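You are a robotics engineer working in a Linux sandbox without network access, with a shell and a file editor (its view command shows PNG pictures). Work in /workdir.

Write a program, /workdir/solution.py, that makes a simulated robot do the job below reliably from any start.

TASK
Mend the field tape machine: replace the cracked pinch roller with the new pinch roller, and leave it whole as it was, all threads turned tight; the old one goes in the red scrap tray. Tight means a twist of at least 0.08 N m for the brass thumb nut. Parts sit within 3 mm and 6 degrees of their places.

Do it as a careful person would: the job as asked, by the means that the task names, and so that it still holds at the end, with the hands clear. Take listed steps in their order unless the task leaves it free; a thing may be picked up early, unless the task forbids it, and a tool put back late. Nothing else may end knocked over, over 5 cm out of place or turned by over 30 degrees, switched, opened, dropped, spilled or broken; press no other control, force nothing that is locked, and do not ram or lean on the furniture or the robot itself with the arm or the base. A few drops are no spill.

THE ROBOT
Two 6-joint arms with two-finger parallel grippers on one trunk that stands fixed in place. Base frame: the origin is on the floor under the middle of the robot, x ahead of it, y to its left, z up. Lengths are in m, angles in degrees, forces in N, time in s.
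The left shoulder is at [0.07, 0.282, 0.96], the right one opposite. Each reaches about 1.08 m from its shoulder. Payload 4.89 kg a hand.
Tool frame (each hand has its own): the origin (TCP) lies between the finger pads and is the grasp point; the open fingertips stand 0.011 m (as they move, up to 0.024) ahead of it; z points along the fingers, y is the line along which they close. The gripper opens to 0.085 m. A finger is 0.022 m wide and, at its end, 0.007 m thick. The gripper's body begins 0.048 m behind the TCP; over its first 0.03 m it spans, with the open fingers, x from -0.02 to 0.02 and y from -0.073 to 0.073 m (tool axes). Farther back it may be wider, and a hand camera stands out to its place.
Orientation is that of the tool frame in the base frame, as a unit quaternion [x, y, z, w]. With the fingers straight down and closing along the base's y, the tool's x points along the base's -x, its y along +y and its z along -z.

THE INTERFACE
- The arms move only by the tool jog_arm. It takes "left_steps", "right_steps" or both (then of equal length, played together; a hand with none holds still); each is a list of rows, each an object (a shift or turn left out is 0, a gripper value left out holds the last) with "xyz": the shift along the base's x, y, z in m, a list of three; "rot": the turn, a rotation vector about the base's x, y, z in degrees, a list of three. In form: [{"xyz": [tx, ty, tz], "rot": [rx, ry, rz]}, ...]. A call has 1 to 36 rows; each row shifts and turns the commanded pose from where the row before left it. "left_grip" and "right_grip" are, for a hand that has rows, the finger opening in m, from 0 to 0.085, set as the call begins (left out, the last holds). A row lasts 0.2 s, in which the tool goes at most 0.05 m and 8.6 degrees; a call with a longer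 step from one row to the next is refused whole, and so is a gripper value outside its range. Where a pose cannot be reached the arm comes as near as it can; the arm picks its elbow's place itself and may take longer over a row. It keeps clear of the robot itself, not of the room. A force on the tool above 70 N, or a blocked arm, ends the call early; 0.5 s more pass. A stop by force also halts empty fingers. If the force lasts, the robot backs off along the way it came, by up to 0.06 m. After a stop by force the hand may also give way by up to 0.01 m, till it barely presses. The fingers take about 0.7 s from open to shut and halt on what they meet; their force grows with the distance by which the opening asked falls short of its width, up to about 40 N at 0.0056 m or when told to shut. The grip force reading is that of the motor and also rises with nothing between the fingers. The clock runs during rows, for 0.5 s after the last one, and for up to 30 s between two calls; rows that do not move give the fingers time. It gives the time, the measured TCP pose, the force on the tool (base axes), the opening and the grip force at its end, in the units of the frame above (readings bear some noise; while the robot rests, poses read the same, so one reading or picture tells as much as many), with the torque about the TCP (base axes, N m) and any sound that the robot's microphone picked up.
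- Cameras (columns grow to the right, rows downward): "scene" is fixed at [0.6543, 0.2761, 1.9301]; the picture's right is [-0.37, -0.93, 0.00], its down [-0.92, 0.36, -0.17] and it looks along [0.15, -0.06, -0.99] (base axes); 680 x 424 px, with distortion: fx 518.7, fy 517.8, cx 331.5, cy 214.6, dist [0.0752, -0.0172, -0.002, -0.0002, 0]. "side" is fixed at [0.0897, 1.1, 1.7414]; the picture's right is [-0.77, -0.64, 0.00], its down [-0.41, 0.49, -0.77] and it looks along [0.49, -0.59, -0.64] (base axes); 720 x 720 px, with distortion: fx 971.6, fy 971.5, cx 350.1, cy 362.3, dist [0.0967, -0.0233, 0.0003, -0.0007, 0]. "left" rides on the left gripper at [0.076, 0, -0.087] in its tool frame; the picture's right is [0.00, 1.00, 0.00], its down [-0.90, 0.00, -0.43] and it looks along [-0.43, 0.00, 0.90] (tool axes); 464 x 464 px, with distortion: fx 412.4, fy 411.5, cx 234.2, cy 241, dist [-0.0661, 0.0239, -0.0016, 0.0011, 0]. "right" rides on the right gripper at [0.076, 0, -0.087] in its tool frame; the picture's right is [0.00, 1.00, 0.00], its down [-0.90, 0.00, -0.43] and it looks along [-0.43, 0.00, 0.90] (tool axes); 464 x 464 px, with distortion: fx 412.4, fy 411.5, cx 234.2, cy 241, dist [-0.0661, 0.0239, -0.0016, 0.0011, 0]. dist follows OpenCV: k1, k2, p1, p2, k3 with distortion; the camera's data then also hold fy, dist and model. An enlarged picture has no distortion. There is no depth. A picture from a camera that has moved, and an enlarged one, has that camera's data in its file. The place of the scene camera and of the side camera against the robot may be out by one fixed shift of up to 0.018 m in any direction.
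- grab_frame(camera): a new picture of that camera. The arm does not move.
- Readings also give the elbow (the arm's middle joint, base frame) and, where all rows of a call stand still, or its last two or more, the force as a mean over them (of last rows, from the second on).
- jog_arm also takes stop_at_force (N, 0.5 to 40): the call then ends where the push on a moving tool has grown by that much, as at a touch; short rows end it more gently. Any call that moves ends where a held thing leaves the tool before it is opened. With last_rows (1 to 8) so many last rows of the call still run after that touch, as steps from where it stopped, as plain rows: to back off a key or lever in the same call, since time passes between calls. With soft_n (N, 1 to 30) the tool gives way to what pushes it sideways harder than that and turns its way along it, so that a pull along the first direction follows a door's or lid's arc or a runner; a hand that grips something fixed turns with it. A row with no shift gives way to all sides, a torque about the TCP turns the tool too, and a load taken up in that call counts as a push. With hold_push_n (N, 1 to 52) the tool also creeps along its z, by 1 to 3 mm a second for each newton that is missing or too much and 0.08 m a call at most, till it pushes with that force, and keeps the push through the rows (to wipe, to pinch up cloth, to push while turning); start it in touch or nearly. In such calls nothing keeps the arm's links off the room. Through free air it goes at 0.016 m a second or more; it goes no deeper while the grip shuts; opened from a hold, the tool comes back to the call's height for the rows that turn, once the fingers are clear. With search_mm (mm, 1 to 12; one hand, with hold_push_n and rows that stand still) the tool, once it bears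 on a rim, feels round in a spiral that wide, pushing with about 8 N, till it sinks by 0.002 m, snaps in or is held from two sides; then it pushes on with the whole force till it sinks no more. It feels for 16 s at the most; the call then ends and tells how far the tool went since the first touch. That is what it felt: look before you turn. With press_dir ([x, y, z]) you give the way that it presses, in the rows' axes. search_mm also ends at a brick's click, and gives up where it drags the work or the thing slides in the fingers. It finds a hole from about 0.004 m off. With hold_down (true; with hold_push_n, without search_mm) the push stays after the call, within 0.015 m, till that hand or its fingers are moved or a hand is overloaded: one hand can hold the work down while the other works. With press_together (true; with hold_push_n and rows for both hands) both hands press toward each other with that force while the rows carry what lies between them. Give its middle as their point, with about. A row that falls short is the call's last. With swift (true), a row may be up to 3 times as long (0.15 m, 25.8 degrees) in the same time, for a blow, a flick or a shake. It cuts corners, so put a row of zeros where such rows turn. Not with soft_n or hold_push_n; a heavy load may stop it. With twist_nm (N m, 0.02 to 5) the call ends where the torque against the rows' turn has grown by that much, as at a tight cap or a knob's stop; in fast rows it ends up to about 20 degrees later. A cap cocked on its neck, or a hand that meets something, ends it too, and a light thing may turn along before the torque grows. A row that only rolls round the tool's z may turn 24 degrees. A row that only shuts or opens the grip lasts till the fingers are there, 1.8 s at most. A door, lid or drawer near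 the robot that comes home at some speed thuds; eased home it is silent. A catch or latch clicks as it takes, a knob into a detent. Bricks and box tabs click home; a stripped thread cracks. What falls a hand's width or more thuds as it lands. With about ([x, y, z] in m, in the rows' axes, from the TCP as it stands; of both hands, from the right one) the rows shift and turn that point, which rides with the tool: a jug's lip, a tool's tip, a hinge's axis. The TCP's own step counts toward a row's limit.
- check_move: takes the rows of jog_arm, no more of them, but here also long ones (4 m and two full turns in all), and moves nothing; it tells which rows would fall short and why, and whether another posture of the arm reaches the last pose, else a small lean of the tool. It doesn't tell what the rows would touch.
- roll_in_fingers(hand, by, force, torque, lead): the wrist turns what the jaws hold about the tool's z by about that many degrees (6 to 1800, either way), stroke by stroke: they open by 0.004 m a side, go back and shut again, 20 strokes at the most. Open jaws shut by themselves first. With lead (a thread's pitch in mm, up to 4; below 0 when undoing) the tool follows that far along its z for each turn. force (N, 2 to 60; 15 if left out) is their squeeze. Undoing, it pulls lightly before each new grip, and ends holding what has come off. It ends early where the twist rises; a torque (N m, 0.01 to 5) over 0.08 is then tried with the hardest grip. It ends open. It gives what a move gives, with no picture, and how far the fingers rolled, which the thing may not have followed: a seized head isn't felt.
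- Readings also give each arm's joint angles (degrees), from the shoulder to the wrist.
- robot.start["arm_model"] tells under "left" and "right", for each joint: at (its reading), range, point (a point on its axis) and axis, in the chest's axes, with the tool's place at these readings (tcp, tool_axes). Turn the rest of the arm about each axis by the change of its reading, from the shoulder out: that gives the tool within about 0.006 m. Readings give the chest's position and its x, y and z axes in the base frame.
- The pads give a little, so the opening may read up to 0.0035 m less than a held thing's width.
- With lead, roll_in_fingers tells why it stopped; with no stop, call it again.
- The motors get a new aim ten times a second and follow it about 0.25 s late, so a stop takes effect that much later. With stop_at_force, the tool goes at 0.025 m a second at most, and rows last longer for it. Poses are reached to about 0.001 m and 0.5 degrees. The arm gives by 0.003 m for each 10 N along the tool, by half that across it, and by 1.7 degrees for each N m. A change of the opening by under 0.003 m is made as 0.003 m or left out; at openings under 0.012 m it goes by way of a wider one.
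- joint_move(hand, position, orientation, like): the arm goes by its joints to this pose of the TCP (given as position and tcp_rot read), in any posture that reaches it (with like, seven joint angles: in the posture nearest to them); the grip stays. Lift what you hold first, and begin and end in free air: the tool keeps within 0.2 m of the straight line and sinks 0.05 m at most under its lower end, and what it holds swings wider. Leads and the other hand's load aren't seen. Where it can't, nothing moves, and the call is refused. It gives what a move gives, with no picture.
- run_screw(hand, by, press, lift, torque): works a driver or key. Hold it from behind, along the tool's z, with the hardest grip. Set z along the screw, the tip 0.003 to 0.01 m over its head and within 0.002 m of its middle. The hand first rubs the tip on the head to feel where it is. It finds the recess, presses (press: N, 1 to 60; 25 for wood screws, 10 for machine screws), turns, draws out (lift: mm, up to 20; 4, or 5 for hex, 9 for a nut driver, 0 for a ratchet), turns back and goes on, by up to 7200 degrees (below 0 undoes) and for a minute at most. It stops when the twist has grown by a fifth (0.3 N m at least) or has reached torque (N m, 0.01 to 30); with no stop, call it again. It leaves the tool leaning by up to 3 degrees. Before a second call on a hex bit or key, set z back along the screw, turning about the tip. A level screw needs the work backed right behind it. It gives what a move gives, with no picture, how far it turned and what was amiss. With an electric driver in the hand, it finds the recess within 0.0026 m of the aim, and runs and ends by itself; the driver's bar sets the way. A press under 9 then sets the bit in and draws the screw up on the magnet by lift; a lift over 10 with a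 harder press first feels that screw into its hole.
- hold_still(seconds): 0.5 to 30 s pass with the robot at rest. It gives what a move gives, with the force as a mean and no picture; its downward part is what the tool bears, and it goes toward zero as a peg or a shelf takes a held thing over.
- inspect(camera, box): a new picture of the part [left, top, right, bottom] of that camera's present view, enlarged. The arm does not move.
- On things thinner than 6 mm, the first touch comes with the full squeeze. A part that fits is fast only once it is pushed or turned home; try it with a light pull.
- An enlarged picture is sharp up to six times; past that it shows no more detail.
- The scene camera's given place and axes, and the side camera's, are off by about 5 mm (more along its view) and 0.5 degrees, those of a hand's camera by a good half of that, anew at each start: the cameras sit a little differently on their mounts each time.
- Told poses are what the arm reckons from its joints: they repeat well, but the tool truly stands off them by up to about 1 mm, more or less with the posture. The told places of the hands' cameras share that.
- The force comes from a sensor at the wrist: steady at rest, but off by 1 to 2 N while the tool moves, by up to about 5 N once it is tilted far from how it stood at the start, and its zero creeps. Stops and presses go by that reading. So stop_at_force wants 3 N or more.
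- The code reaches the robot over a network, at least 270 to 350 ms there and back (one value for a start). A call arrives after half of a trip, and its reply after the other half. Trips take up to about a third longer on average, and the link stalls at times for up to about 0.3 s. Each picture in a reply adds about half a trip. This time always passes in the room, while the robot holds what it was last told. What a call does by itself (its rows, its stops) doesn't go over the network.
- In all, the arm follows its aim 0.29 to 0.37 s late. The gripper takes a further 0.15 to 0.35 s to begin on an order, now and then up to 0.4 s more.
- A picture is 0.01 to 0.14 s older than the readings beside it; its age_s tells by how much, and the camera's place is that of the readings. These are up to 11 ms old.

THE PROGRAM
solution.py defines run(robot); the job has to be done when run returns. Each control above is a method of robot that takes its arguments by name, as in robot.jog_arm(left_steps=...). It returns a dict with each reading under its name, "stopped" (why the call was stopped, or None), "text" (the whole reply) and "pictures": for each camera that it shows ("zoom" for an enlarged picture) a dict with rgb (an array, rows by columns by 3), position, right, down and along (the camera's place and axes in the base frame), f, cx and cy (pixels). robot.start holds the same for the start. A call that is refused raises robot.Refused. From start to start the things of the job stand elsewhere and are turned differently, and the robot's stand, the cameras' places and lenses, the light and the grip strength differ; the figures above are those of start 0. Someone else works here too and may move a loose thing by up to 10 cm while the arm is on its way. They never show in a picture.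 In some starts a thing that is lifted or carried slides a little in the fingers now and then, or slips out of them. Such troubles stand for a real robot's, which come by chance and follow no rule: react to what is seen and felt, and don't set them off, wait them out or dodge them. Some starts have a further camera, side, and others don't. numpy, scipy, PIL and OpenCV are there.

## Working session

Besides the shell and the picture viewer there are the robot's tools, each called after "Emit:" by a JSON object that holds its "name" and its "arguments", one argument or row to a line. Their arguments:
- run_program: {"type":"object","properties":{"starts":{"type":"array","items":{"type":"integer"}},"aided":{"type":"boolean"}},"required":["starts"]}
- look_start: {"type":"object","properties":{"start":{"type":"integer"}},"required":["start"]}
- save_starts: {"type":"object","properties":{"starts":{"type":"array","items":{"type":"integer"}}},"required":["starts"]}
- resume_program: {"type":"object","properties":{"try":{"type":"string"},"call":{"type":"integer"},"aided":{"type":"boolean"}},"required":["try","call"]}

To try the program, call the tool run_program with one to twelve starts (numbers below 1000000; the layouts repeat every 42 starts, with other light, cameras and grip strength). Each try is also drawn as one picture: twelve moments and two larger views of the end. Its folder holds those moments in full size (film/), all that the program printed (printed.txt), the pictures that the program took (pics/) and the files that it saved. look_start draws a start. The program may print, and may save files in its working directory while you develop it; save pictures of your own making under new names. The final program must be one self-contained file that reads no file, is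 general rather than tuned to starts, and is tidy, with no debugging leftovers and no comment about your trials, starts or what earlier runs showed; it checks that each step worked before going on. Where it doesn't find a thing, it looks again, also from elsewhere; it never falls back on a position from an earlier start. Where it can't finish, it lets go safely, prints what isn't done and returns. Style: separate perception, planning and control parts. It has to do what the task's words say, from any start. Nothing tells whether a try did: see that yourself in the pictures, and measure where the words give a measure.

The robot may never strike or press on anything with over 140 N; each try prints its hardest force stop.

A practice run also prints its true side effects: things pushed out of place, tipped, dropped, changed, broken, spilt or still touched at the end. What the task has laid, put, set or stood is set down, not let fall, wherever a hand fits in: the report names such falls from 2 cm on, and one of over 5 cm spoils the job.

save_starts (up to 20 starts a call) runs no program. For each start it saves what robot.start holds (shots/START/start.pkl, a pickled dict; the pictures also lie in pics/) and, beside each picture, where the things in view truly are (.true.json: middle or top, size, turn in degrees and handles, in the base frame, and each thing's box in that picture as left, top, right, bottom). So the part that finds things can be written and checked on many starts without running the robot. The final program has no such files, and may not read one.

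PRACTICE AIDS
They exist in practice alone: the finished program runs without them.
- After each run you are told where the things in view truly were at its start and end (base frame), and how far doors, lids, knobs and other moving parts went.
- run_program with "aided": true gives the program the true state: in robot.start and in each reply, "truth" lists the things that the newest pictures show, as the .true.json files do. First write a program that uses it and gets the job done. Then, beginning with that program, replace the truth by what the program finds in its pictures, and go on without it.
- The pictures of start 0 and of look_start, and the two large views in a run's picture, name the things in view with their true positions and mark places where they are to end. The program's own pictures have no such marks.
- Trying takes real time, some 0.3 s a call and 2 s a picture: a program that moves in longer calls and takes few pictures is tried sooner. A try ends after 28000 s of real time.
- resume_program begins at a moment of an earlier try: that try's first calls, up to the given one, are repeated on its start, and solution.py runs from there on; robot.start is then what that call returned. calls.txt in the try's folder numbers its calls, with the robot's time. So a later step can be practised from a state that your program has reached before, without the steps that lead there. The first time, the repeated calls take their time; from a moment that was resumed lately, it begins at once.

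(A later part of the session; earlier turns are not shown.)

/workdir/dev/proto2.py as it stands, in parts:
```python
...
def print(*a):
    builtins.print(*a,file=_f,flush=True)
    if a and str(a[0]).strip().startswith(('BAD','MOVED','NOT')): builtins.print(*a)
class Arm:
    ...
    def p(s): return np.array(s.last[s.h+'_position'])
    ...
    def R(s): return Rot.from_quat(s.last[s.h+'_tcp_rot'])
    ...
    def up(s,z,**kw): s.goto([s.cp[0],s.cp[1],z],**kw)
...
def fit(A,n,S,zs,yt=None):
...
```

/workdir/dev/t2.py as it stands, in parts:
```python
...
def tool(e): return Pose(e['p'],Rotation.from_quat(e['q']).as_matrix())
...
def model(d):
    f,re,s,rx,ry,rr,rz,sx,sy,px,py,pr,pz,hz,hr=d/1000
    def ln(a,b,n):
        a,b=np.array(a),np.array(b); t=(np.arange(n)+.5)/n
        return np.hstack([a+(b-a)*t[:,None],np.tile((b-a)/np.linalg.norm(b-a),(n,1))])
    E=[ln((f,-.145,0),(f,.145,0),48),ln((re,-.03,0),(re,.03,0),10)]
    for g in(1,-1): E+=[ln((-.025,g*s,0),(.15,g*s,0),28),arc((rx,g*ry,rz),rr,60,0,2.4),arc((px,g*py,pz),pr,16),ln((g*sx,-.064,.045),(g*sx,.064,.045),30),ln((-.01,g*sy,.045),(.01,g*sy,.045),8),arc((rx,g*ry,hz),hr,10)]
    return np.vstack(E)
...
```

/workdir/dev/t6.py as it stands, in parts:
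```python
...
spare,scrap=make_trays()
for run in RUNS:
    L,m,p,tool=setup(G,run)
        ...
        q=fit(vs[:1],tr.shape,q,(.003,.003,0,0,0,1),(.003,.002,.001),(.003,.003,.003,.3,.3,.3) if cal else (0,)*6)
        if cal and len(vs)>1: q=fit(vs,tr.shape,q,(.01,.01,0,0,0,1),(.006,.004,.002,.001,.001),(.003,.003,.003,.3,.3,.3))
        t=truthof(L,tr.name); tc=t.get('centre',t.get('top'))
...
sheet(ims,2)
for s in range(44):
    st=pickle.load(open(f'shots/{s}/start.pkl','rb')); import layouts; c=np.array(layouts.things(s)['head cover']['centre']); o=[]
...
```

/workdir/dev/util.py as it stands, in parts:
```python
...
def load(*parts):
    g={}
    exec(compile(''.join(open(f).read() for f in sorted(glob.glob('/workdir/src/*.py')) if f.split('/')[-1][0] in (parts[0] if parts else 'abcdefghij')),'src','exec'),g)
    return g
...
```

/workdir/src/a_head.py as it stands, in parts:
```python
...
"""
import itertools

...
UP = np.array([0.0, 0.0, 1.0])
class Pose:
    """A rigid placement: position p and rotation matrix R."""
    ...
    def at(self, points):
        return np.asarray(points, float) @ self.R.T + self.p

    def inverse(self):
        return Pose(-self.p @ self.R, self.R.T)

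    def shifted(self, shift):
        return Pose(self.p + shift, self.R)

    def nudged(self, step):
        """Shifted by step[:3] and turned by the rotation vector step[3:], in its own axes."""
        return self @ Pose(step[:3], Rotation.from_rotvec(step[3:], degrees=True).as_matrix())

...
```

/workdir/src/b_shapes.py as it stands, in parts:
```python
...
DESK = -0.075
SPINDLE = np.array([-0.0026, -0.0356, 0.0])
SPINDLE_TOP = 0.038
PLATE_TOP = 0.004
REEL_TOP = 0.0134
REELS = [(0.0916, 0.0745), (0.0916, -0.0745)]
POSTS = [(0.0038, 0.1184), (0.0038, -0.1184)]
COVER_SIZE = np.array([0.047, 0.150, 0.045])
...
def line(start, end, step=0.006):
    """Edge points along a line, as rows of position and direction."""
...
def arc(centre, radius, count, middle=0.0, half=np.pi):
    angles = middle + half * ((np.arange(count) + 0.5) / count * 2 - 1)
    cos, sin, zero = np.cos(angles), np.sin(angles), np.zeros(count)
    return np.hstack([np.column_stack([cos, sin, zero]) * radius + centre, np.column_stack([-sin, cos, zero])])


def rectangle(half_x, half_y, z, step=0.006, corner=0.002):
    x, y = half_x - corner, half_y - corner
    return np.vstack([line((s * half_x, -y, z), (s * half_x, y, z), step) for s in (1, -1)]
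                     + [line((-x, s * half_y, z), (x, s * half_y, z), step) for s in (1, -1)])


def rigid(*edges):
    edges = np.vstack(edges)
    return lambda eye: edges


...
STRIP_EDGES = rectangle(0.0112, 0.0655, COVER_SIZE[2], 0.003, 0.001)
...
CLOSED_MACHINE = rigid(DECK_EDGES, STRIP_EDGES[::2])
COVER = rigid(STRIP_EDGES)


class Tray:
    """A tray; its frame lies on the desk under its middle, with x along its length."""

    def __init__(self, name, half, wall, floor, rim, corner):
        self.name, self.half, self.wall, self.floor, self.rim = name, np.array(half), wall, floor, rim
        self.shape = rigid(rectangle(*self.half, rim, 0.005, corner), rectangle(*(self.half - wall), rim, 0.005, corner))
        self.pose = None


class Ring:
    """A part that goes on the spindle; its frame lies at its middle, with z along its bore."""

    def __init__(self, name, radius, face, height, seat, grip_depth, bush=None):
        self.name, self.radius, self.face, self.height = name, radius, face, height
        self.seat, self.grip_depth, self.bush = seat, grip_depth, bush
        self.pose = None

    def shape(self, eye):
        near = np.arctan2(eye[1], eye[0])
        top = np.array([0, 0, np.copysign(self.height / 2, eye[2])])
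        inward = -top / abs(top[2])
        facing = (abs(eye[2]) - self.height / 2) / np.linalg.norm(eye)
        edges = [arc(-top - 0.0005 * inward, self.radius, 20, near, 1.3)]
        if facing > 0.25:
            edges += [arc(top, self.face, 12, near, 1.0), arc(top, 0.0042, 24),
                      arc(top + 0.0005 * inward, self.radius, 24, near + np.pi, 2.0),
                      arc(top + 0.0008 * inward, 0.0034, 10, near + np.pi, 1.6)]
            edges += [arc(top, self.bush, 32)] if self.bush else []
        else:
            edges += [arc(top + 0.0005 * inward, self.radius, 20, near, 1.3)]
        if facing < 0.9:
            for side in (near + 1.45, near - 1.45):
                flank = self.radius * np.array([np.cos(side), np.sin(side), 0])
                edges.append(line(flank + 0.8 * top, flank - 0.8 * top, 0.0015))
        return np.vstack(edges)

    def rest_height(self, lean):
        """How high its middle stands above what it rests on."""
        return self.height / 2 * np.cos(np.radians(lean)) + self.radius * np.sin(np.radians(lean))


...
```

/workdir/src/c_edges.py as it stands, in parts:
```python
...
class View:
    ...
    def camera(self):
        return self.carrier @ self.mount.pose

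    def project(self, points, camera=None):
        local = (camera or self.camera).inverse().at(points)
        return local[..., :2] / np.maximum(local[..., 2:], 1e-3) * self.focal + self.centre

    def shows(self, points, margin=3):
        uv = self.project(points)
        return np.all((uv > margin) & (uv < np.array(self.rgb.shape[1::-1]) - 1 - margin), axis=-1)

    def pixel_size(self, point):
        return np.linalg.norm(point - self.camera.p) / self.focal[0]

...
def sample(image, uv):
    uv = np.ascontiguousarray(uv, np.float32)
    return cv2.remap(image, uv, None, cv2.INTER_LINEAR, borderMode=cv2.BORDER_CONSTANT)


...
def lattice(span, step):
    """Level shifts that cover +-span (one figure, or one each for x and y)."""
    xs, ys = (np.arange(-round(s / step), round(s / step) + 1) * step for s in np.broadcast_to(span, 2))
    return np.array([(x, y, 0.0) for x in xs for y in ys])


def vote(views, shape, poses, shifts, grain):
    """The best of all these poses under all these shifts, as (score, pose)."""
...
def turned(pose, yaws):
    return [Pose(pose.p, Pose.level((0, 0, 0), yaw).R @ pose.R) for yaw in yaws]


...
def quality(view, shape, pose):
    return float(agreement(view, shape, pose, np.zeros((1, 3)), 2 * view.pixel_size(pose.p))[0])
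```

View /workdir/pics/t.png

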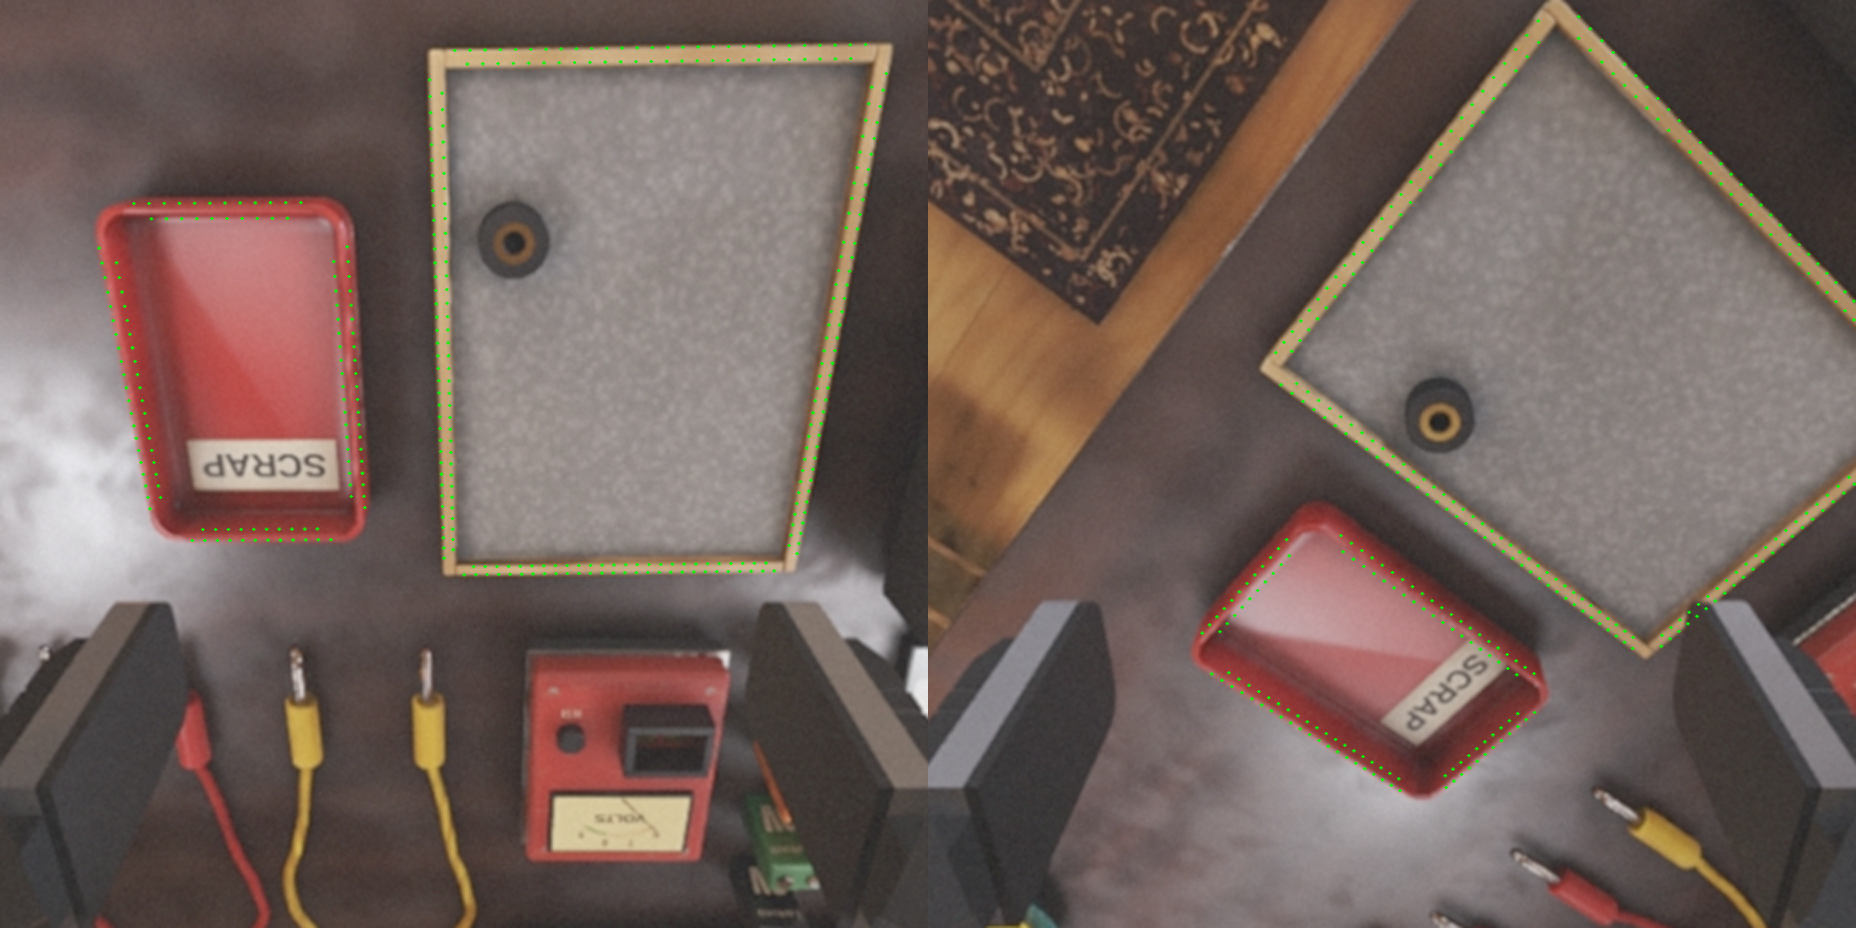

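```bash
cd /workdir; python3 - <<'E'
s=open('src/b_shapes.py').read()
i=s.index('class Tray:')
s=s[:i]+'''class Tray:
    """A tray; its frame lies on the desk under its middle, with x along its length."""

    def __init__(self, name, half, wall, floor, rim, corner, upright_walls):
        self.name, self.half, self.wall, self.floor, self.rim = name, np.array(half), wall, floor, rim
        self.corner, self.upright_walls = corner, upright_walls
        self.pose = None

    def shape(self, eye):
        edges = []
        for axis, side in itertools.product((0, 1), (1, -1)):
            outer, inner = self.half[axis], self.half[axis] - self.wall
            toward = side * eye[axis]
            for offset, z in ((outer, 0.0 if self.upright_walls and toward > outer else self.rim),
                              (inner, self.floor if self.upright_walls and toward < inner else self.rim)):
                ends = [np.insert([s * (self.half[1 - axis] - self.corner), z], axis, side * offset) for s in (1, -1)]
                edges.append(line(*ends))
        return np.vstack(edges)

    def spots(self, margin, step=0.015):
        """Places on its floor that lie this far inside its walls."""
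        xs, ys = (np.linspace(-h, h, 1 + round(2 * h / step)) for h in self.half - self.wall - margin)
        return self.pose.at([(x, y, self.floor) for x in xs for y in ys])

    def holds(self, point):
        return np.all(np.abs(self.pose.inverse().at(point)[:2]) < self.half - self.wall)


class Cover:
    """The head cover; its frame lies under its middle, with y along its length."""

    name = "head cover"
    width = COVER_SIZE[0]
    shape = staticmethod(rigid(STRIP_EDGES))

    def __init__(self):
        self.pose = None

    def outline(self):
        half_x, half_y = COVER_SIZE[:2] / 2
        return rectangle(half_x, half_y, 0.0, 0.008, 0.0)[:, :3]

    def top(self):
        corners = itertools.product((-0.5, 0.5), (-0.5, 0.5), (1,))
        return self.pose.at(np.array(list(corners)) * COVER_SIZE)[:, 2].max()


class Ring:
    """A part that goes on the spindle; its frame lies at its middle, with z along its bore."""

    def __init__(self, name, radius, face, height, seat, gap, bush=None, brown=None):
        self.name, self.radius, self.face, self.height = name, radius, face, height
        self.seat = seat  # the height of its underside above the deck, on the spindle
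        self.gap = gap  # how far the fingertips stay above its underside
        self.bush, self.brown = bush, brown
        self.width = 2 * radius
        self.pose = None

    def shape(self, eye):
        near = np.arctan2(eye[1], eye[0])
        top = np.array([0, 0, np.copysign(self.height / 2, eye[2])])
        inward = -top / abs(top[2])
        facing = (abs(eye[2]) - self.height / 2) / np.linalg.norm(eye)
        edges = [arc(-top - 0.0005 * inward, self.radius, 20, near, 1.3)]
        if facing > 0.25:
            edges += [arc(top, self.face, 12, near, 1.0), arc(top, 0.00425, 24),
                      arc(top + 0.0005 * inward, self.radius, 24, near + np.pi, 2.0),
                      arc(top + 0.0008 * inward, 0.0034, 10, near + np.pi, 1.6)]
            edges += [arc(top, self.bush, 32)] if self.bush else []
        else:
            edges += [arc(top + 0.0005 * inward, self.radius, 20, near, 1.3)]
        if facing < 0.9:
            for side in (near + 1.45, near - 1.45):
                flank = self.radius * np.array([np.cos(side), np.sin(side), 0])
                edges.append(line(flank + 0.8 * top, flank - 0.8 * top, 0.0015))
        return np.vstack(edges)

    def outline(self):
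        return np.vstack([arc((0, 0, s * self.height / 2), self.radius, 16)[:, :3] for s in (1, -1)])

    def rest_height(self, lean):
        """How high its middle stands above what it rests on."""
        return self.height / 2 * np.cos(np.radians(lean)) + self.radius * np.sin(np.radians(lean))

    def top(self):
        return self.pose.p[2] + self.rest_height(self.pose.lean)


def make_rings():
    return (Ring("brass thumb nut", 0.0094, 0.0091, 0.010, 0.029, 0.002),
            Ring("roller collar", 0.01052, 0.00997, 0.008, 0.021, 0.002),
            Ring("cracked pinch roller", 0.01252, 0.012, 0.014, 0.007, 0.003, bush=0.00705, brown=True),
            Ring("new pinch roller", 0.01252, 0.012, 0.014, 0.007, 0.003, bush=0.00705, brown=False))


def make_trays():
    return (Tray("spare roller tray", (0.100, 0.075), 0.004, 0.006, 0.012, 0.006, True),
            Tray("red scrap tray", (0.066, 0.043), 0.005, 0.004, 0.024, 0.012, False))


'''
s=s.replace("COVER = rigid(STRIP_EDGES)\n","")
open('src/b_shapes.py','w').write(s)
E
cat > src/d_recognise.py <<'E'
# ======================================================================================
# Perception: recognising the things of the job
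# ======================================================================================

MOUNT_SLACK = (0.003, 0.003, 0.003, 0.3, 0.3, 0.3)
LEVEL_SLACK = (0.005, 0.005, 0, 0, 0, 1.0)


def spot_machine(view, middle, span):
    """The closed machine in an overview, as (score, pose)."""
    return vote([view], CLOSED_MACHINE, turned(Pose(middle), range(-30, 31, 3)), lattice(span, 0.006), 0.007)


def match_machine(view, guess):
    """The closed machine in a hand camera's picture, as (score, pose)."""
    poses = [pose.shifted(UP * dz) for pose in turned(guess, range(-4, 5, 2)) for dz in np.arange(-3, 4) * 0.01]
    _, pose = vote([view], CLOSED_MACHINE, poses, lattice(0.054, 0.003), 0.004)
    pose = fit([view], CLOSED_MACHINE, pose, (0.005, 0.005, 0.01, 0, 0, 2), (0.005, 0.003, 0.002, 0.001))
    return quality(view, CLOSED_MACHINE, pose), pose


def match_tray(view, tray, guess, span, yaws):
    """A tray in a hand camera's picture, as (score, pose)."""
    _, pose = vote([view], tray.shape, turned(guess, yaws), lattice(span, 0.004), 0.005)
    score, pose = vote([view], tray.shape, turned(pose, np.arange(-3, 3.1, 0.5)), lattice(0.005, 0.001), 0.002)
    return score, fit([view], tray.shape, pose, LEVEL_SLACK, (0.002, 0.0015))


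def calibrate(views, shape, pose):
    """Correct the camera's mount from pictures of one thing, of known height, at several turns of the hand.

    Returns the worst picture's score and the thing's pose.
    """
    pose = fit(views[:1], shape, pose, LEVEL_SLACK, (0.004, 0.002, 0.001), MOUNT_SLACK)
    marks = []
    for view in views:
        _, seen = vote([view], shape, [pose], lattice(0.014, 0.001), 0.002)
        marks.append(fit([view], shape, seen, LEVEL_SLACK, (0.002, 0.001)).p)
    spin = [np.hstack([np.eye(2), -view.carrier.R[:2, :2]]) for view in views]
    solution = np.linalg.lstsq(np.vstack(spin), np.array(marks)[:, :2].ravel(), rcond=None)[0]
    views[0].mount.pose = views[0].mount.pose.shifted(np.append(solution[2:], 0))
    pose = Pose(np.append(solution[:2], pose.p[2]), pose.R)
    pose = fit(views, shape, pose, LEVEL_SLACK, (0.002, 0.0015, 0.001, 0.001), MOUNT_SLACK)
    return min(quality(view, shape, pose) for view in views), pose


def looks_right(view, ring, pose):
    """The two rollers differ by colour: the cracked one is brown, the new one black."""
    if ring.brown is None:
        return True
    disc = lattice(0.9 * ring.radius, 0.001)
    disc = disc[np.linalg.norm(disc, axis=1) < 0.9 * ring.radius]
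    red, _, blue = sample(view.rgb, view.project(pose.p + disc @ view.camera.R.T)[None])[0].T
    return (np.median((red - blue) / (red + blue + 10)) > 0.22) == ring.brown


def match_part(view, part, guess, span, grain):
    """A ring or the cover near the guess, however it leans, as (score, pose)."""
    _, straight = vote([view], part.shape, [guess], lattice(span, 0.8 * grain), grain)
    ray = (straight.p - view.camera.p) / np.linalg.norm(straight.p - view.camera.p)
    shifts = np.vstack([lattice(3 * grain, 0.6 * grain) + ray * depth for depth in (-0.003, 0, 0.003)])
    leaning = straight
    for step in (16, 8, 4):
        poses = [leaning.nudged((0, 0, 0, a, b, 0)) for a, b in itertools.product((0, -step, step), repeat=2)]
        _, leaning = vote([view], part.shape, poses, shifts, grain)
    fits = [fit([view], part.shape, pose, (0.003, 0.003, 0.003, 5, 5, 3), np.array([1.2, 0.8, 0.6, 0.5]) * grain)
            for pose in (straight, leaning)]
    scores = [quality(view, part.shape, pose) for pose in fits]
    best = int(scores[1] > scores[0] + 0.03)
    return scores[best], fits[best]


def settle_ring(view, ring, pose, floor):
    """The pose made exact where the ring plainly lies flat, or stands on edge, on a floor of known height."""
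    lean = 0 if pose.lean < 45 else 90
    height = floor + ring.rest_height(lean)
    if abs(pose.lean - lean) > 5 or abs(pose.p[2] - height) > 0.0025:
        return pose
    ray = pose.p - view.camera.p
    heading = np.degrees(np.arctan2(pose.R[1, 2], pose.R[0, 2]))
    exact = Pose(pose.p + ray * (height - pose.p[2]) / ray[2],
                 Rotation.from_euler("ZY", [heading, lean], degrees=True).as_matrix())
    slack = (0, 0.001, 0.001, 2, 0, 0) if lean else (0.001, 0.001, 0, 0, 0, 0)
    return fit([view], ring.shape, exact, slack, (0.0005, 0.0004))


def match_on_spindle(view, ring, foot):
    """A ring on the spindle that stands at foot, at whatever height, as (score, pose)."""
    lifts = np.arange(-0.001, SPINDLE_TOP - ring.seat, 0.0004)
    shifts = np.vstack([lattice(0.0004, 0.0004) + UP * lift for lift in lifts])
    _, pose = vote([view], ring.shape, [Pose(foot + UP * (ring.seat + ring.height / 2))], shifts, 0.0006)
    pose = fit([view], ring.shape, pose, (0.0003, 0.0003, 0.001, 2, 2, 0), (0.0006, 0.0004, 0.0004))
    return quality(view, ring.shape, pose), pose


def spot_ring(view, ring, ground, count):
    """The likeliest places of a ring, flat or on edge, as poses; ground(xy) gives the height of what it may lie on."""
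    grain, tile = 0.0013, 0.04
    attitudes = [(0, 0)] + [(heading, 90) for heading in range(0, 180, 15)]
    found = []
    for middle in view.camera.p + lattice(0.4, tile):
        points = middle + lattice(tile / 2, grain)
        points[:, 2] = ground(points[:, :2])
        points = points[view.shows(points, 10)]
        if not len(points):
            continue
        for heading, lean in attitudes:
            middle = np.median(points, axis=0)
            pose = Pose(middle + UP * ring.rest_height(lean),
                        Rotation.from_euler("ZY", [heading, lean], degrees=True).as_matrix())
            score, pose = vote([view], ring.shape, [pose], points - middle, grain)
            found.append((score - 0.1 * (lean > 0), pose))
    chosen = []
    for _, pose in sorted(found, key=lambda item: -item[0]):
        if all(np.linalg.norm(view.project(pose.p) - view.project(other.p)) * view.pixel_size(pose.p) > 0.012
               for other in chosen):
            chosen.append(pose)
            if len(chosen) == count:
                break
    return chosen


def spot_cover(view, cover, middle, floors):
    """The likeliest pose of the upright cover around the middle, on one of these heights."""
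    poses = [pose for z in floors for pose in turned(Pose(np.append(middle[:2], z)), range(0, 180, 3))]
    return vote([view], cover.shape, poses, lattice(0.14, 0.004), 0.005)[1]


E
cat > src/e_plan.py <<'E'
# ======================================================================================
# Planning
# ======================================================================================

class Stance(collections.namedtuple("Stance", "p yaw tilt")):
    """A place of the tool. It points down, is turned by yaw, and tilted about its closing line, tip first."""

    @property
    def pose(self):
        return Pose(self.p, Rotation.from_euler("ZY", [self.yaw, 180 - self.tilt], degrees=True).as_matrix())

    @staticmethod
    def of(pose, near_yaw=0.0):
        yaw = np.degrees(np.arctan2(-pose.R[0, 1], pose.R[1, 1]))
        tilt = np.degrees(np.arctan2(-pose.R[2, 0], -pose.R[2, 2]))
        return Stance(pose.p, near_yaw + wrap(yaw - near_yaw), tilt)

    def raised(self, height):
        return self._replace(p=self.p + UP * height)


# A place to bring a ring to: points that it may stand on, best first, and the hands that may bring it.
Place = collections.namedtuple("Place", "name spots hands max_tilt", defaults=(("left", "right"), 40))
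Grasp = collections.namedtuple("Grasp", "hand stance opening")

HOVER = 0.03
FINGER_ROOM = 0.011


def wrap(angle, period=360):
    return (angle + period / 2) % period - period / 2


def fingertip(opening):
    """How far the fingertips stand ahead of the TCP."""
    return np.sqrt(0.0575 ** 2 - (opening / 2 - 0.0055) ** 2) - 0.033


def hand_points(opening):
    """Points on the outside of the fingers, the gripper's body and its camera, in the tool's frame."""
    points = []
    for back, thick, wide in ((0, 0.008, 0.011), (0.008, 0.010, 0.011), (0.016, 0.013, 0.011),
                              (0.028, 0.018, 0.011), (0.040, 0.026, 0.014), (0.057, 0.032, 0.020)):
        points += [(x, side * (opening / 2 + y), fingertip(opening) - back) for side in (1, -1)
                   for x in np.linspace(-wide, wide, 5) for y in (0, thick / 2, thick)]
    for z, wide in ((-0.048, 0.02), (-0.078, 0.04), (-0.13, 0.045), (-0.2, 0.045)):
        points += itertools.product((-wide, 0, wide), np.linspace(-0.07, 0.07, 7), (z,))
    points += itertools.product((0.055, 0.078, 0.1), (-0.024, 0, 0.024), (-0.072, -0.11))
    return np.array(points)


class Reach:
    """Which stances an arm can take without straightening its elbow or running out of wrist."""

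    def __init__(self, model, chest):
        points, axes = np.array(model["point"]), np.array(model["axis"])
        self.base = points[0] + chest
        self.offset = (points[6] - points[0]) @ axes[1]
        links = np.array([points[3] - points[1], points[4] - points[3]])
        self.length = np.linalg.norm(np.cross(links, axes[1]), axis=1).sum()
        wrist = points[5] + axes[5] * ((points[6] - points[5]) @ axes[5])
        self.wrist_link = np.linalg.norm(wrist - points[5])
        self.hand_link = np.linalg.norm(np.array(model["tcp"]) - wrist)

    def stretch(self, stance):
        """The share of the arm's length that the stance takes up."""
        along = stance.pose.R[:, 2]
        wrist = stance.p - self.hand_link * along - self.base
        heading = np.arctan2(wrist[1], wrist[0]) - np.arcsin(self.offset / np.hypot(*wrist[:2]))
        if abs(stance.yaw - np.degrees(heading)) > 160:
            return np.inf
        across = np.array([-np.sin(heading), np.cos(heading), 0])
        outward = np.cross(along, across)
        forearm_end = wrist - self.wrist_link * outward / np.linalg.norm(outward)
        return np.linalg.norm(np.cross(forearm_end, across)) / self.length

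    def allows(self, stance, rise=0.0):
        return self.stretch(stance.raised(rise)) < 0.984


class Solids:
    """Upright prisms with rounded rectangles for footprints: (pose, half x, half y, rounding, top)."""

    def __init__(self, prisms):
        self.middles = np.array([prism[0].p[:2] for prism in prisms])
        yaws = np.radians([prism[0].yaw for prism in prisms])
        self.cos, self.sin = np.cos(yaws), np.sin(yaws)
        self.half_x, self.half_y, self.rounding, self.tops = np.array([prism[1:] for prism in prisms]).T

    def beside(self, points):
        """The level distance from each point to each prism, below zero inside it."""
        x, y = points[..., :1] - self.middles[:, 0], points[..., 1:2] - self.middles[:, 1]
        dx, dy = np.abs(x * self.cos + y * self.sin) - self.half_x, np.abs(y * self.cos - x * self.sin) - self.half_y
        return np.hypot(np.maximum(dx, 0), np.maximum(dy, 0)) + np.minimum(np.maximum(dx, dy), 0) - self.rounding

    def height(self, points, margin=0.0):
        return np.where(self.beside(points) < margin, self.tops, 0.0).max(axis=-1)

    def gaps(self, points):
        """The distance from the nearest of the points to each prism."""
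        return np.maximum(self.beside(points), points[:, 2:] - self.tops).min(axis=0)


class Bench:
    """What is known of where things are."""

    # Middle, half sizes, rounding and top of the machine's parts and of the desk, in the machine's frame.
    FIXED = ([((0.409, 0), 0.5, 1.5, 0, DESK), ((0.0635, 0), 0.093, 0.15, 0, 0), ((0.064, 0), 0.03, 0.158, 0, -0.015),
              ((-0.035, 0), 0.007, 0.045, 0, -0.025), ((0, 0), 0.020, 0.072, 0, PLATE_TOP),
              ((-0.0026, -0.051), 0.004, 0.016, 0, 0.007), ((0.0105, 0.038), 0.0065, 0.026, 0, 0.02),
              ((0.0139, -0.0356), 0, 0, 0.0025, 0.025)]
             + [(xy, 0, 0, 0.0646, REEL_TOP) for xy in REELS] + [(xy, 0, 0, 0.007, 0.016) for xy in REELS]
             + [(xy, 0, 0, 0.0095, 0.014) for xy in POSTS])
    # The hands keep above the other people's things behind the work and to its left.
    KEEP_OUT = [((0.475, 0), 0.3, 1.5, 0, -0.02), ((0.2, 0.68), 0.27, 0.5, 0, 0.195)]

    def __init__(self):
        self.machine = None
        self.spindle = None
        self.cover = Cover()
        self.nut, self.collar, self.old, self.new = self.rings = make_rings()
        self.spare, self.scrap = self.trays = make_trays()

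    def solids(self, without=None, spindle=True, keep_out=True):
        rows = self.FIXED + self.KEEP_OUT * keep_out + [(SPINDLE[:2], 0, 0, 0.003, SPINDLE_TOP)] * spindle
        prisms = [(self.machine @ Pose((*xy, 0)), *size, self.machine.p[2] + top) for xy, *size, top in rows]
        for tray in self.trays:
            if tray.pose is not None:
                (x, y), wall, base = tray.half, tray.wall / 2, tray.pose.p[2]
                prisms.append((tray.pose, x, y, 0, base + tray.floor))
                for side in (1, -1):
                    prisms.append((tray.pose @ Pose((side * (x - wall), 0, 0)), wall, y, 0, base + tray.rim))
                    prisms.append((tray.pose @ Pose((0, side * (y - wall), 0)), x, wall, 0, base + tray.rim))
        if self.cover is not without and self.cover.pose is not None:
            prisms.append((self.cover.pose, *COVER_SIZE[:2] / 2, 0, self.cover.top()))
        for ring in self.rings:
            if ring is not without and ring.pose is not None:
                prisms.append((Pose(ring.pose.p), 0, 0, ring.radius, ring.top()))
        return Solids(prisms)

    def on_spindle(self, ring):
        return np.linalg.norm((ring.pose.p - self.spindle)[:2]) < 0.003 and ring.pose.lean < 20

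    def seated(self, ring):
        return Pose(self.spindle + UP * (ring.seat + ring.height / 2))

    def above_seat(self, ring):
        return ring.pose.p[2] - self.seated(ring).p[2]


def crowding(gaps):
    """The cost of coming near to things; infinite where they would be touched."""
    return np.inf if gaps.min() < 0.0008 else 600 * np.maximum(0.005 - gaps, 0).sum()


def grasp_options(bench, reaches, ring):
    """Ways to take a ring across its diameter, best first."""
    solids = bench.solids(ring, spindle=not bench.on_spindle(ring))
    lean, axis = ring.pose.lean, ring.pose.R[:, 2]
    if lean < 8 or bench.on_spindle(ring):
        yaws = bench.machine.yaw + np.arange(-90, 91, 15)
    else:
        yaws = wrap(np.degrees(np.arctan2(axis[1], axis[0])), 180) + np.array([0, -180, 180])
    underside = ring.pose.p[2] - ring.rest_height(lean)
    outlines = {room: np.vstack([hand_points(ring.width + room), hand_points(ring.width)[:30]])
                for room in (FINGER_ROOM, 0.007)}
    options = []
    for yaw, tilt, shallow in itertools.product(yaws, range(-35, 41, 5), (0, 0.002, 0.0045)):
        offset = 0.011 * np.sin(np.radians(tilt))
        low_corner = (0.011 - abs(offset)) * abs(np.sin(np.radians(tilt)))
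        tip_z = max(underside + ring.gap + low_corner, ring.pose.p[2] - 0.005) + shallow
        if tip_z > (ring.top() - 0.0035 if lean < 45 else ring.pose.p[2] - 0.002):
            continue
        turn = Stance(np.zeros(3), yaw, tilt).pose
        stance = Stance(np.append(ring.pose.p[:2], tip_z) - turn.at((offset, 0, fingertip(ring.width))), yaw, tilt)
        hands = [hand for hand, reach in reaches.items() if reach.allows(stance, HOVER) and tilt_suits(hand, tilt)]
        for room, points in outlines.items() if hands else ():
            cost = (crowding(solids.gaps(turn.at(points) + stance.p)) + abs(tilt) / 5 + 1000 * shallow
                    + abs(yaw - bench.machine.yaw) / 40 + 500 * (FINGER_ROOM - room))
            if cost < np.inf:
                options += [(cost, Grasp(hand, stance, ring.width + room)) for hand in hands]
    return [grasp for _, grasp in sorted(options, key=lambda option: option[0])]


def tilt_suits(hand, tilt):
    """Tilted far, the left wrist would come low over the machine."""
    return abs(tilt) <= (30 if hand == "left" else 40)


def level_tilt(held):
    """The tool's tilt at which a ring so held lies flat."""
    return wrap(np.degrees(np.arctan2(held.R[0, 2], held.R[2, 2])), 180)


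def plan_setdown(bench, reach, hand, ring, held, place, max_lean=0):
    """The stance in which a ring so held just stands on the place, or None.

    Up to max_lean it may lean there: let go, it then tips over flat or stays on its edge.
    """
    level = level_tilt(held)
    tilts = [level] if not max_lean else sorted(range(-40, 41, 5), key=lambda tilt: abs(wrap(tilt - level, 180)))
    tilts = [tilt for tilt in tilts if abs(tilt) <= place.max_tilt and tilt_suits(hand, tilt)
             and abs(wrap(tilt - level, 180)) <= max_lean and not 40 < abs(wrap(tilt - level, 180)) < 87]
    if hand not in place.hands or not tilts:
        return None
    solids = bench.solids(ring, spindle=place.name != "spindle")
    fingers = hand_points(ring.width + FINGER_ROOM)
    points = np.vstack([fingers, held.at(ring.outline())])
    for spot, tilt, turn in itertools.product(place.spots, tilts, (0, -30, 30, -60, 60, -90, 90)):
        stance = Stance(np.zeros(3), bench.machine.yaw + turn, tilt)
        pose = stance.pose
        stance = stance._replace(p=spot - np.append(pose.at(held.p)[:2], pose.at(points)[:, 2].min()))
        if reach.allows(stance, HOVER):
            if solids.gaps(pose.at(points) + stance.p + UP * 0.003).min() > 0.002:
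                return stance
    return None


def plan_delivery(bench, reaches, ring, places):
    """A grasp from which the ring can go to the first possible one of the places, or None."""
    options = grasp_options(bench, reaches, ring)
    for max_lean, place in deliveries(places):
        if max_lean and ring.pose.lean < 8:
            continue
        tried = set()
        for grasp in options:
            held = grasp.stance.pose.inverse() @ ring.pose
            key = grasp.hand, round(level_tilt(held))
            if key not in tried and plan_setdown(bench, reaches[grasp.hand], grasp.hand, ring, held, place, max_lean):
                return grasp
            tried.add(key)
    return None


def deliveries(places):
    """The places in turn for a level ring; then the last of them, a roomy one, for a ring that can't be held level."""
    return [(0, place) for place in places] + [(max_lean, places[-1]) for max_lean in (30, 40, 90)]


def plan_lookout(reach, target, yaw):
    """A stance for looking down on the bench from about this place, tilted or drawn back as the reach demands."""
    inward = np.append((reach.base - target)[:2], 0)
    for back, tilt in itertools.product((0, 0.02, 0.04), (0, 5, 10)):
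        stance = Stance(target + back * inward / np.linalg.norm(inward), yaw, tilt)
        if reach.allows(stance):
            return stance
    return None


def plan_path(solids, points, start, goal, pace):
    """Stances from start to goal, lifted where the points that ride with the tool have to clear something."""
    distance = np.linalg.norm(goal.p - start.p)
    turn = np.hypot(goal.yaw - start.yaw, goal.tilt - start.tilt)
    count = int(max(1, np.ceil(distance / 0.01), np.ceil(turn / 4)))
    line_up = [between(start, goal, share) for share in np.linspace(0, 1, count + 1)]
    lifts = []
    for stance in line_up:
        placed = stance.pose.at(points)
        lifts.append(max(0.0, (solids.height(placed, 0.01) + 0.009 - placed[:, 2]).max()))
    steps = np.arange(count + 1)
    lifts = (np.array(lifts) - 0.012 * np.maximum(np.abs(steps[:, None] - steps) - 1, 0)).max(axis=1)
    path = [stance.raised(lift) for stance, lift in zip(line_up, lifts)]
    return paced([start] + path[:1], min(pace, 0.008)) + path[:1] + paced(path, pace)


def between(start, goal, share):
    return Stance(*(a + (b - a) * share for a, b in zip(start, goal)))


def paced(path, pace):
    """The path cut into rows that shift by pace, or turn by 7.5 degrees, at the most."""
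    costs = [max(np.linalg.norm(b.p - a.p) / pace, np.hypot(b.yaw - a.yaw, b.tilt - a.tilt) / 7.5, 1e-6)
             for a, b in zip(path, path[1:])]
    clock = np.concatenate([[0], np.cumsum(costs)])
    marks = np.interp(np.linspace(0, clock[-1], int(np.ceil(clock[-1])) + 1)[1:], clock, np.arange(len(path)))
    legs = np.minimum(marks.astype(int), len(path) - 2)
    return [between(path[leg], path[leg + 1], mark - leg) for leg, mark in zip(legs, marks)]


E
sed -i 's/^import itertools/import collections\nimport itertools/' src/a_head.py
python3 - <<'E'
import sys; sys.path.insert(0,'/workdir/dev')
from util import *
globals().update(load('abcde'))
st=pickle.load(open('shots/3/start.pkl','rb'))
for h in('left','right'):
    r=Reach(st['arm_model'][h],np.array(st['chest position'])); print(vars(r))
r=Reach(st['arm_model']['left'],np.array(st['chest position']))
print(r.stretch(Stance(np.array([0.861,0.105,0.927]),90,15)),r.stretch(Stance(np.array([0.861,0.105,0.927]),-90,15)),fingertip(0),fingertip(0.025),fingertip(0.085),Stance.of(Stance(np.zeros(3),130,20).pose,-100))
print(set((tuple(np.round(pickle.load(open(f'shots/{s}/start.pkl','rb'))[h+'_tcp_rot'],1)),round(pickle.load(open(f'shots/{s}/start.pkl','rb'))[h+'_joint angles'][5])) for s in range(44) for h in('left','right')))
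E
sed -i 's/q=fit(vs,tr.shape,q,(.01,.01,0,0,0,1),(.006,.004,.002,.001,.001),(.003,.003,.003,.3,.3,.3))/_,q=calibrate(vs,tr.shape,q)/; s/load(.abc.)/load("abcd")/; s/^for s in range(44)/for s in range(0)/; s/for run in RUNS:/for run in RUNS[:6]:/' dev/t6.py; python3 dev/t6.py
```

```text
{'base': array([0.0599, 0.4199, 0.9601]), 'offset': np.float64(-0.13411546), 'length': np.float64(0.816945333832229), 'wrist_link': np.float64(0.10003200250080005), 'hand_link': np.float64(0.24209018218606068)}
{'base': array([ 0.0599, -0.4201,  0.9601]), 'offset': np.float64(0.13405409), 'length': np.float64(0.8169001487024977), 'wrist_link': np.float64(0.10000106678315947), 'hand_link': np.float64(0.2421107546135836)}
0.983113345478653 0.924482435109076 0.02423635208501674 0.024072322539038134 0.011014202253363622 Stance(p=array([0., 0., 0.]), yaw=np.float64(-230.0), tilt=np.float64(20.00000000000001))
{((np.float64(0.0), np.float64(1.0), np.float64(0.0), np.float64(0.0)), 90)}
014_start1 0.84 0.93 [0.88, 0.74, 0.82] [-0.2  0.8] -0.1 2.1 0.78 0.8 [0.75, 0.75, 0.27] [-1.9  3.3] 0.2 1.0 [ 75.5   0.8 -86.1]
014_start2 0.6 0.68 [0.69, 0.74, 0.81] [-0.4  0. ] -0.1 2.3 0.69 0.8 [0.77, 0.72, 0.34] [-3.  2.] -0.2 1.0 [ 76.5  -2.6 -87.5]
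015_start3 0.78 0.83 [0.92] [0.1 0.3] -0.5 2.0 0.78 0.73 [0.73] [ 1.2 -0.4] 0.1 1.0 [ 75.8  -0.2 -83.6]
015_start4 0.84 0.94 [0.94] [-2.5 -1.5] 0.4 2.1 0.74 0.77 [0.75] [-4.3 -1.8] -0.5 0.9 [ 76.7   0.9 -87.7]
015_start5 0.78 0.9 [0.94] [1.9 4.9] 0.3 2.0 0.83 0.79 [0.76] [-0.1  4.7] 0.3 1.0 [ 75.4   0.2 -84.3]
015_start6 0.85 0.9 [0.88] [2.5 2.1] 0.1 2.1 0.75 0.76 [0.75] [-0.1  3.4] -0.2 0.9 [ 75.9   0.1 -86.8]
```

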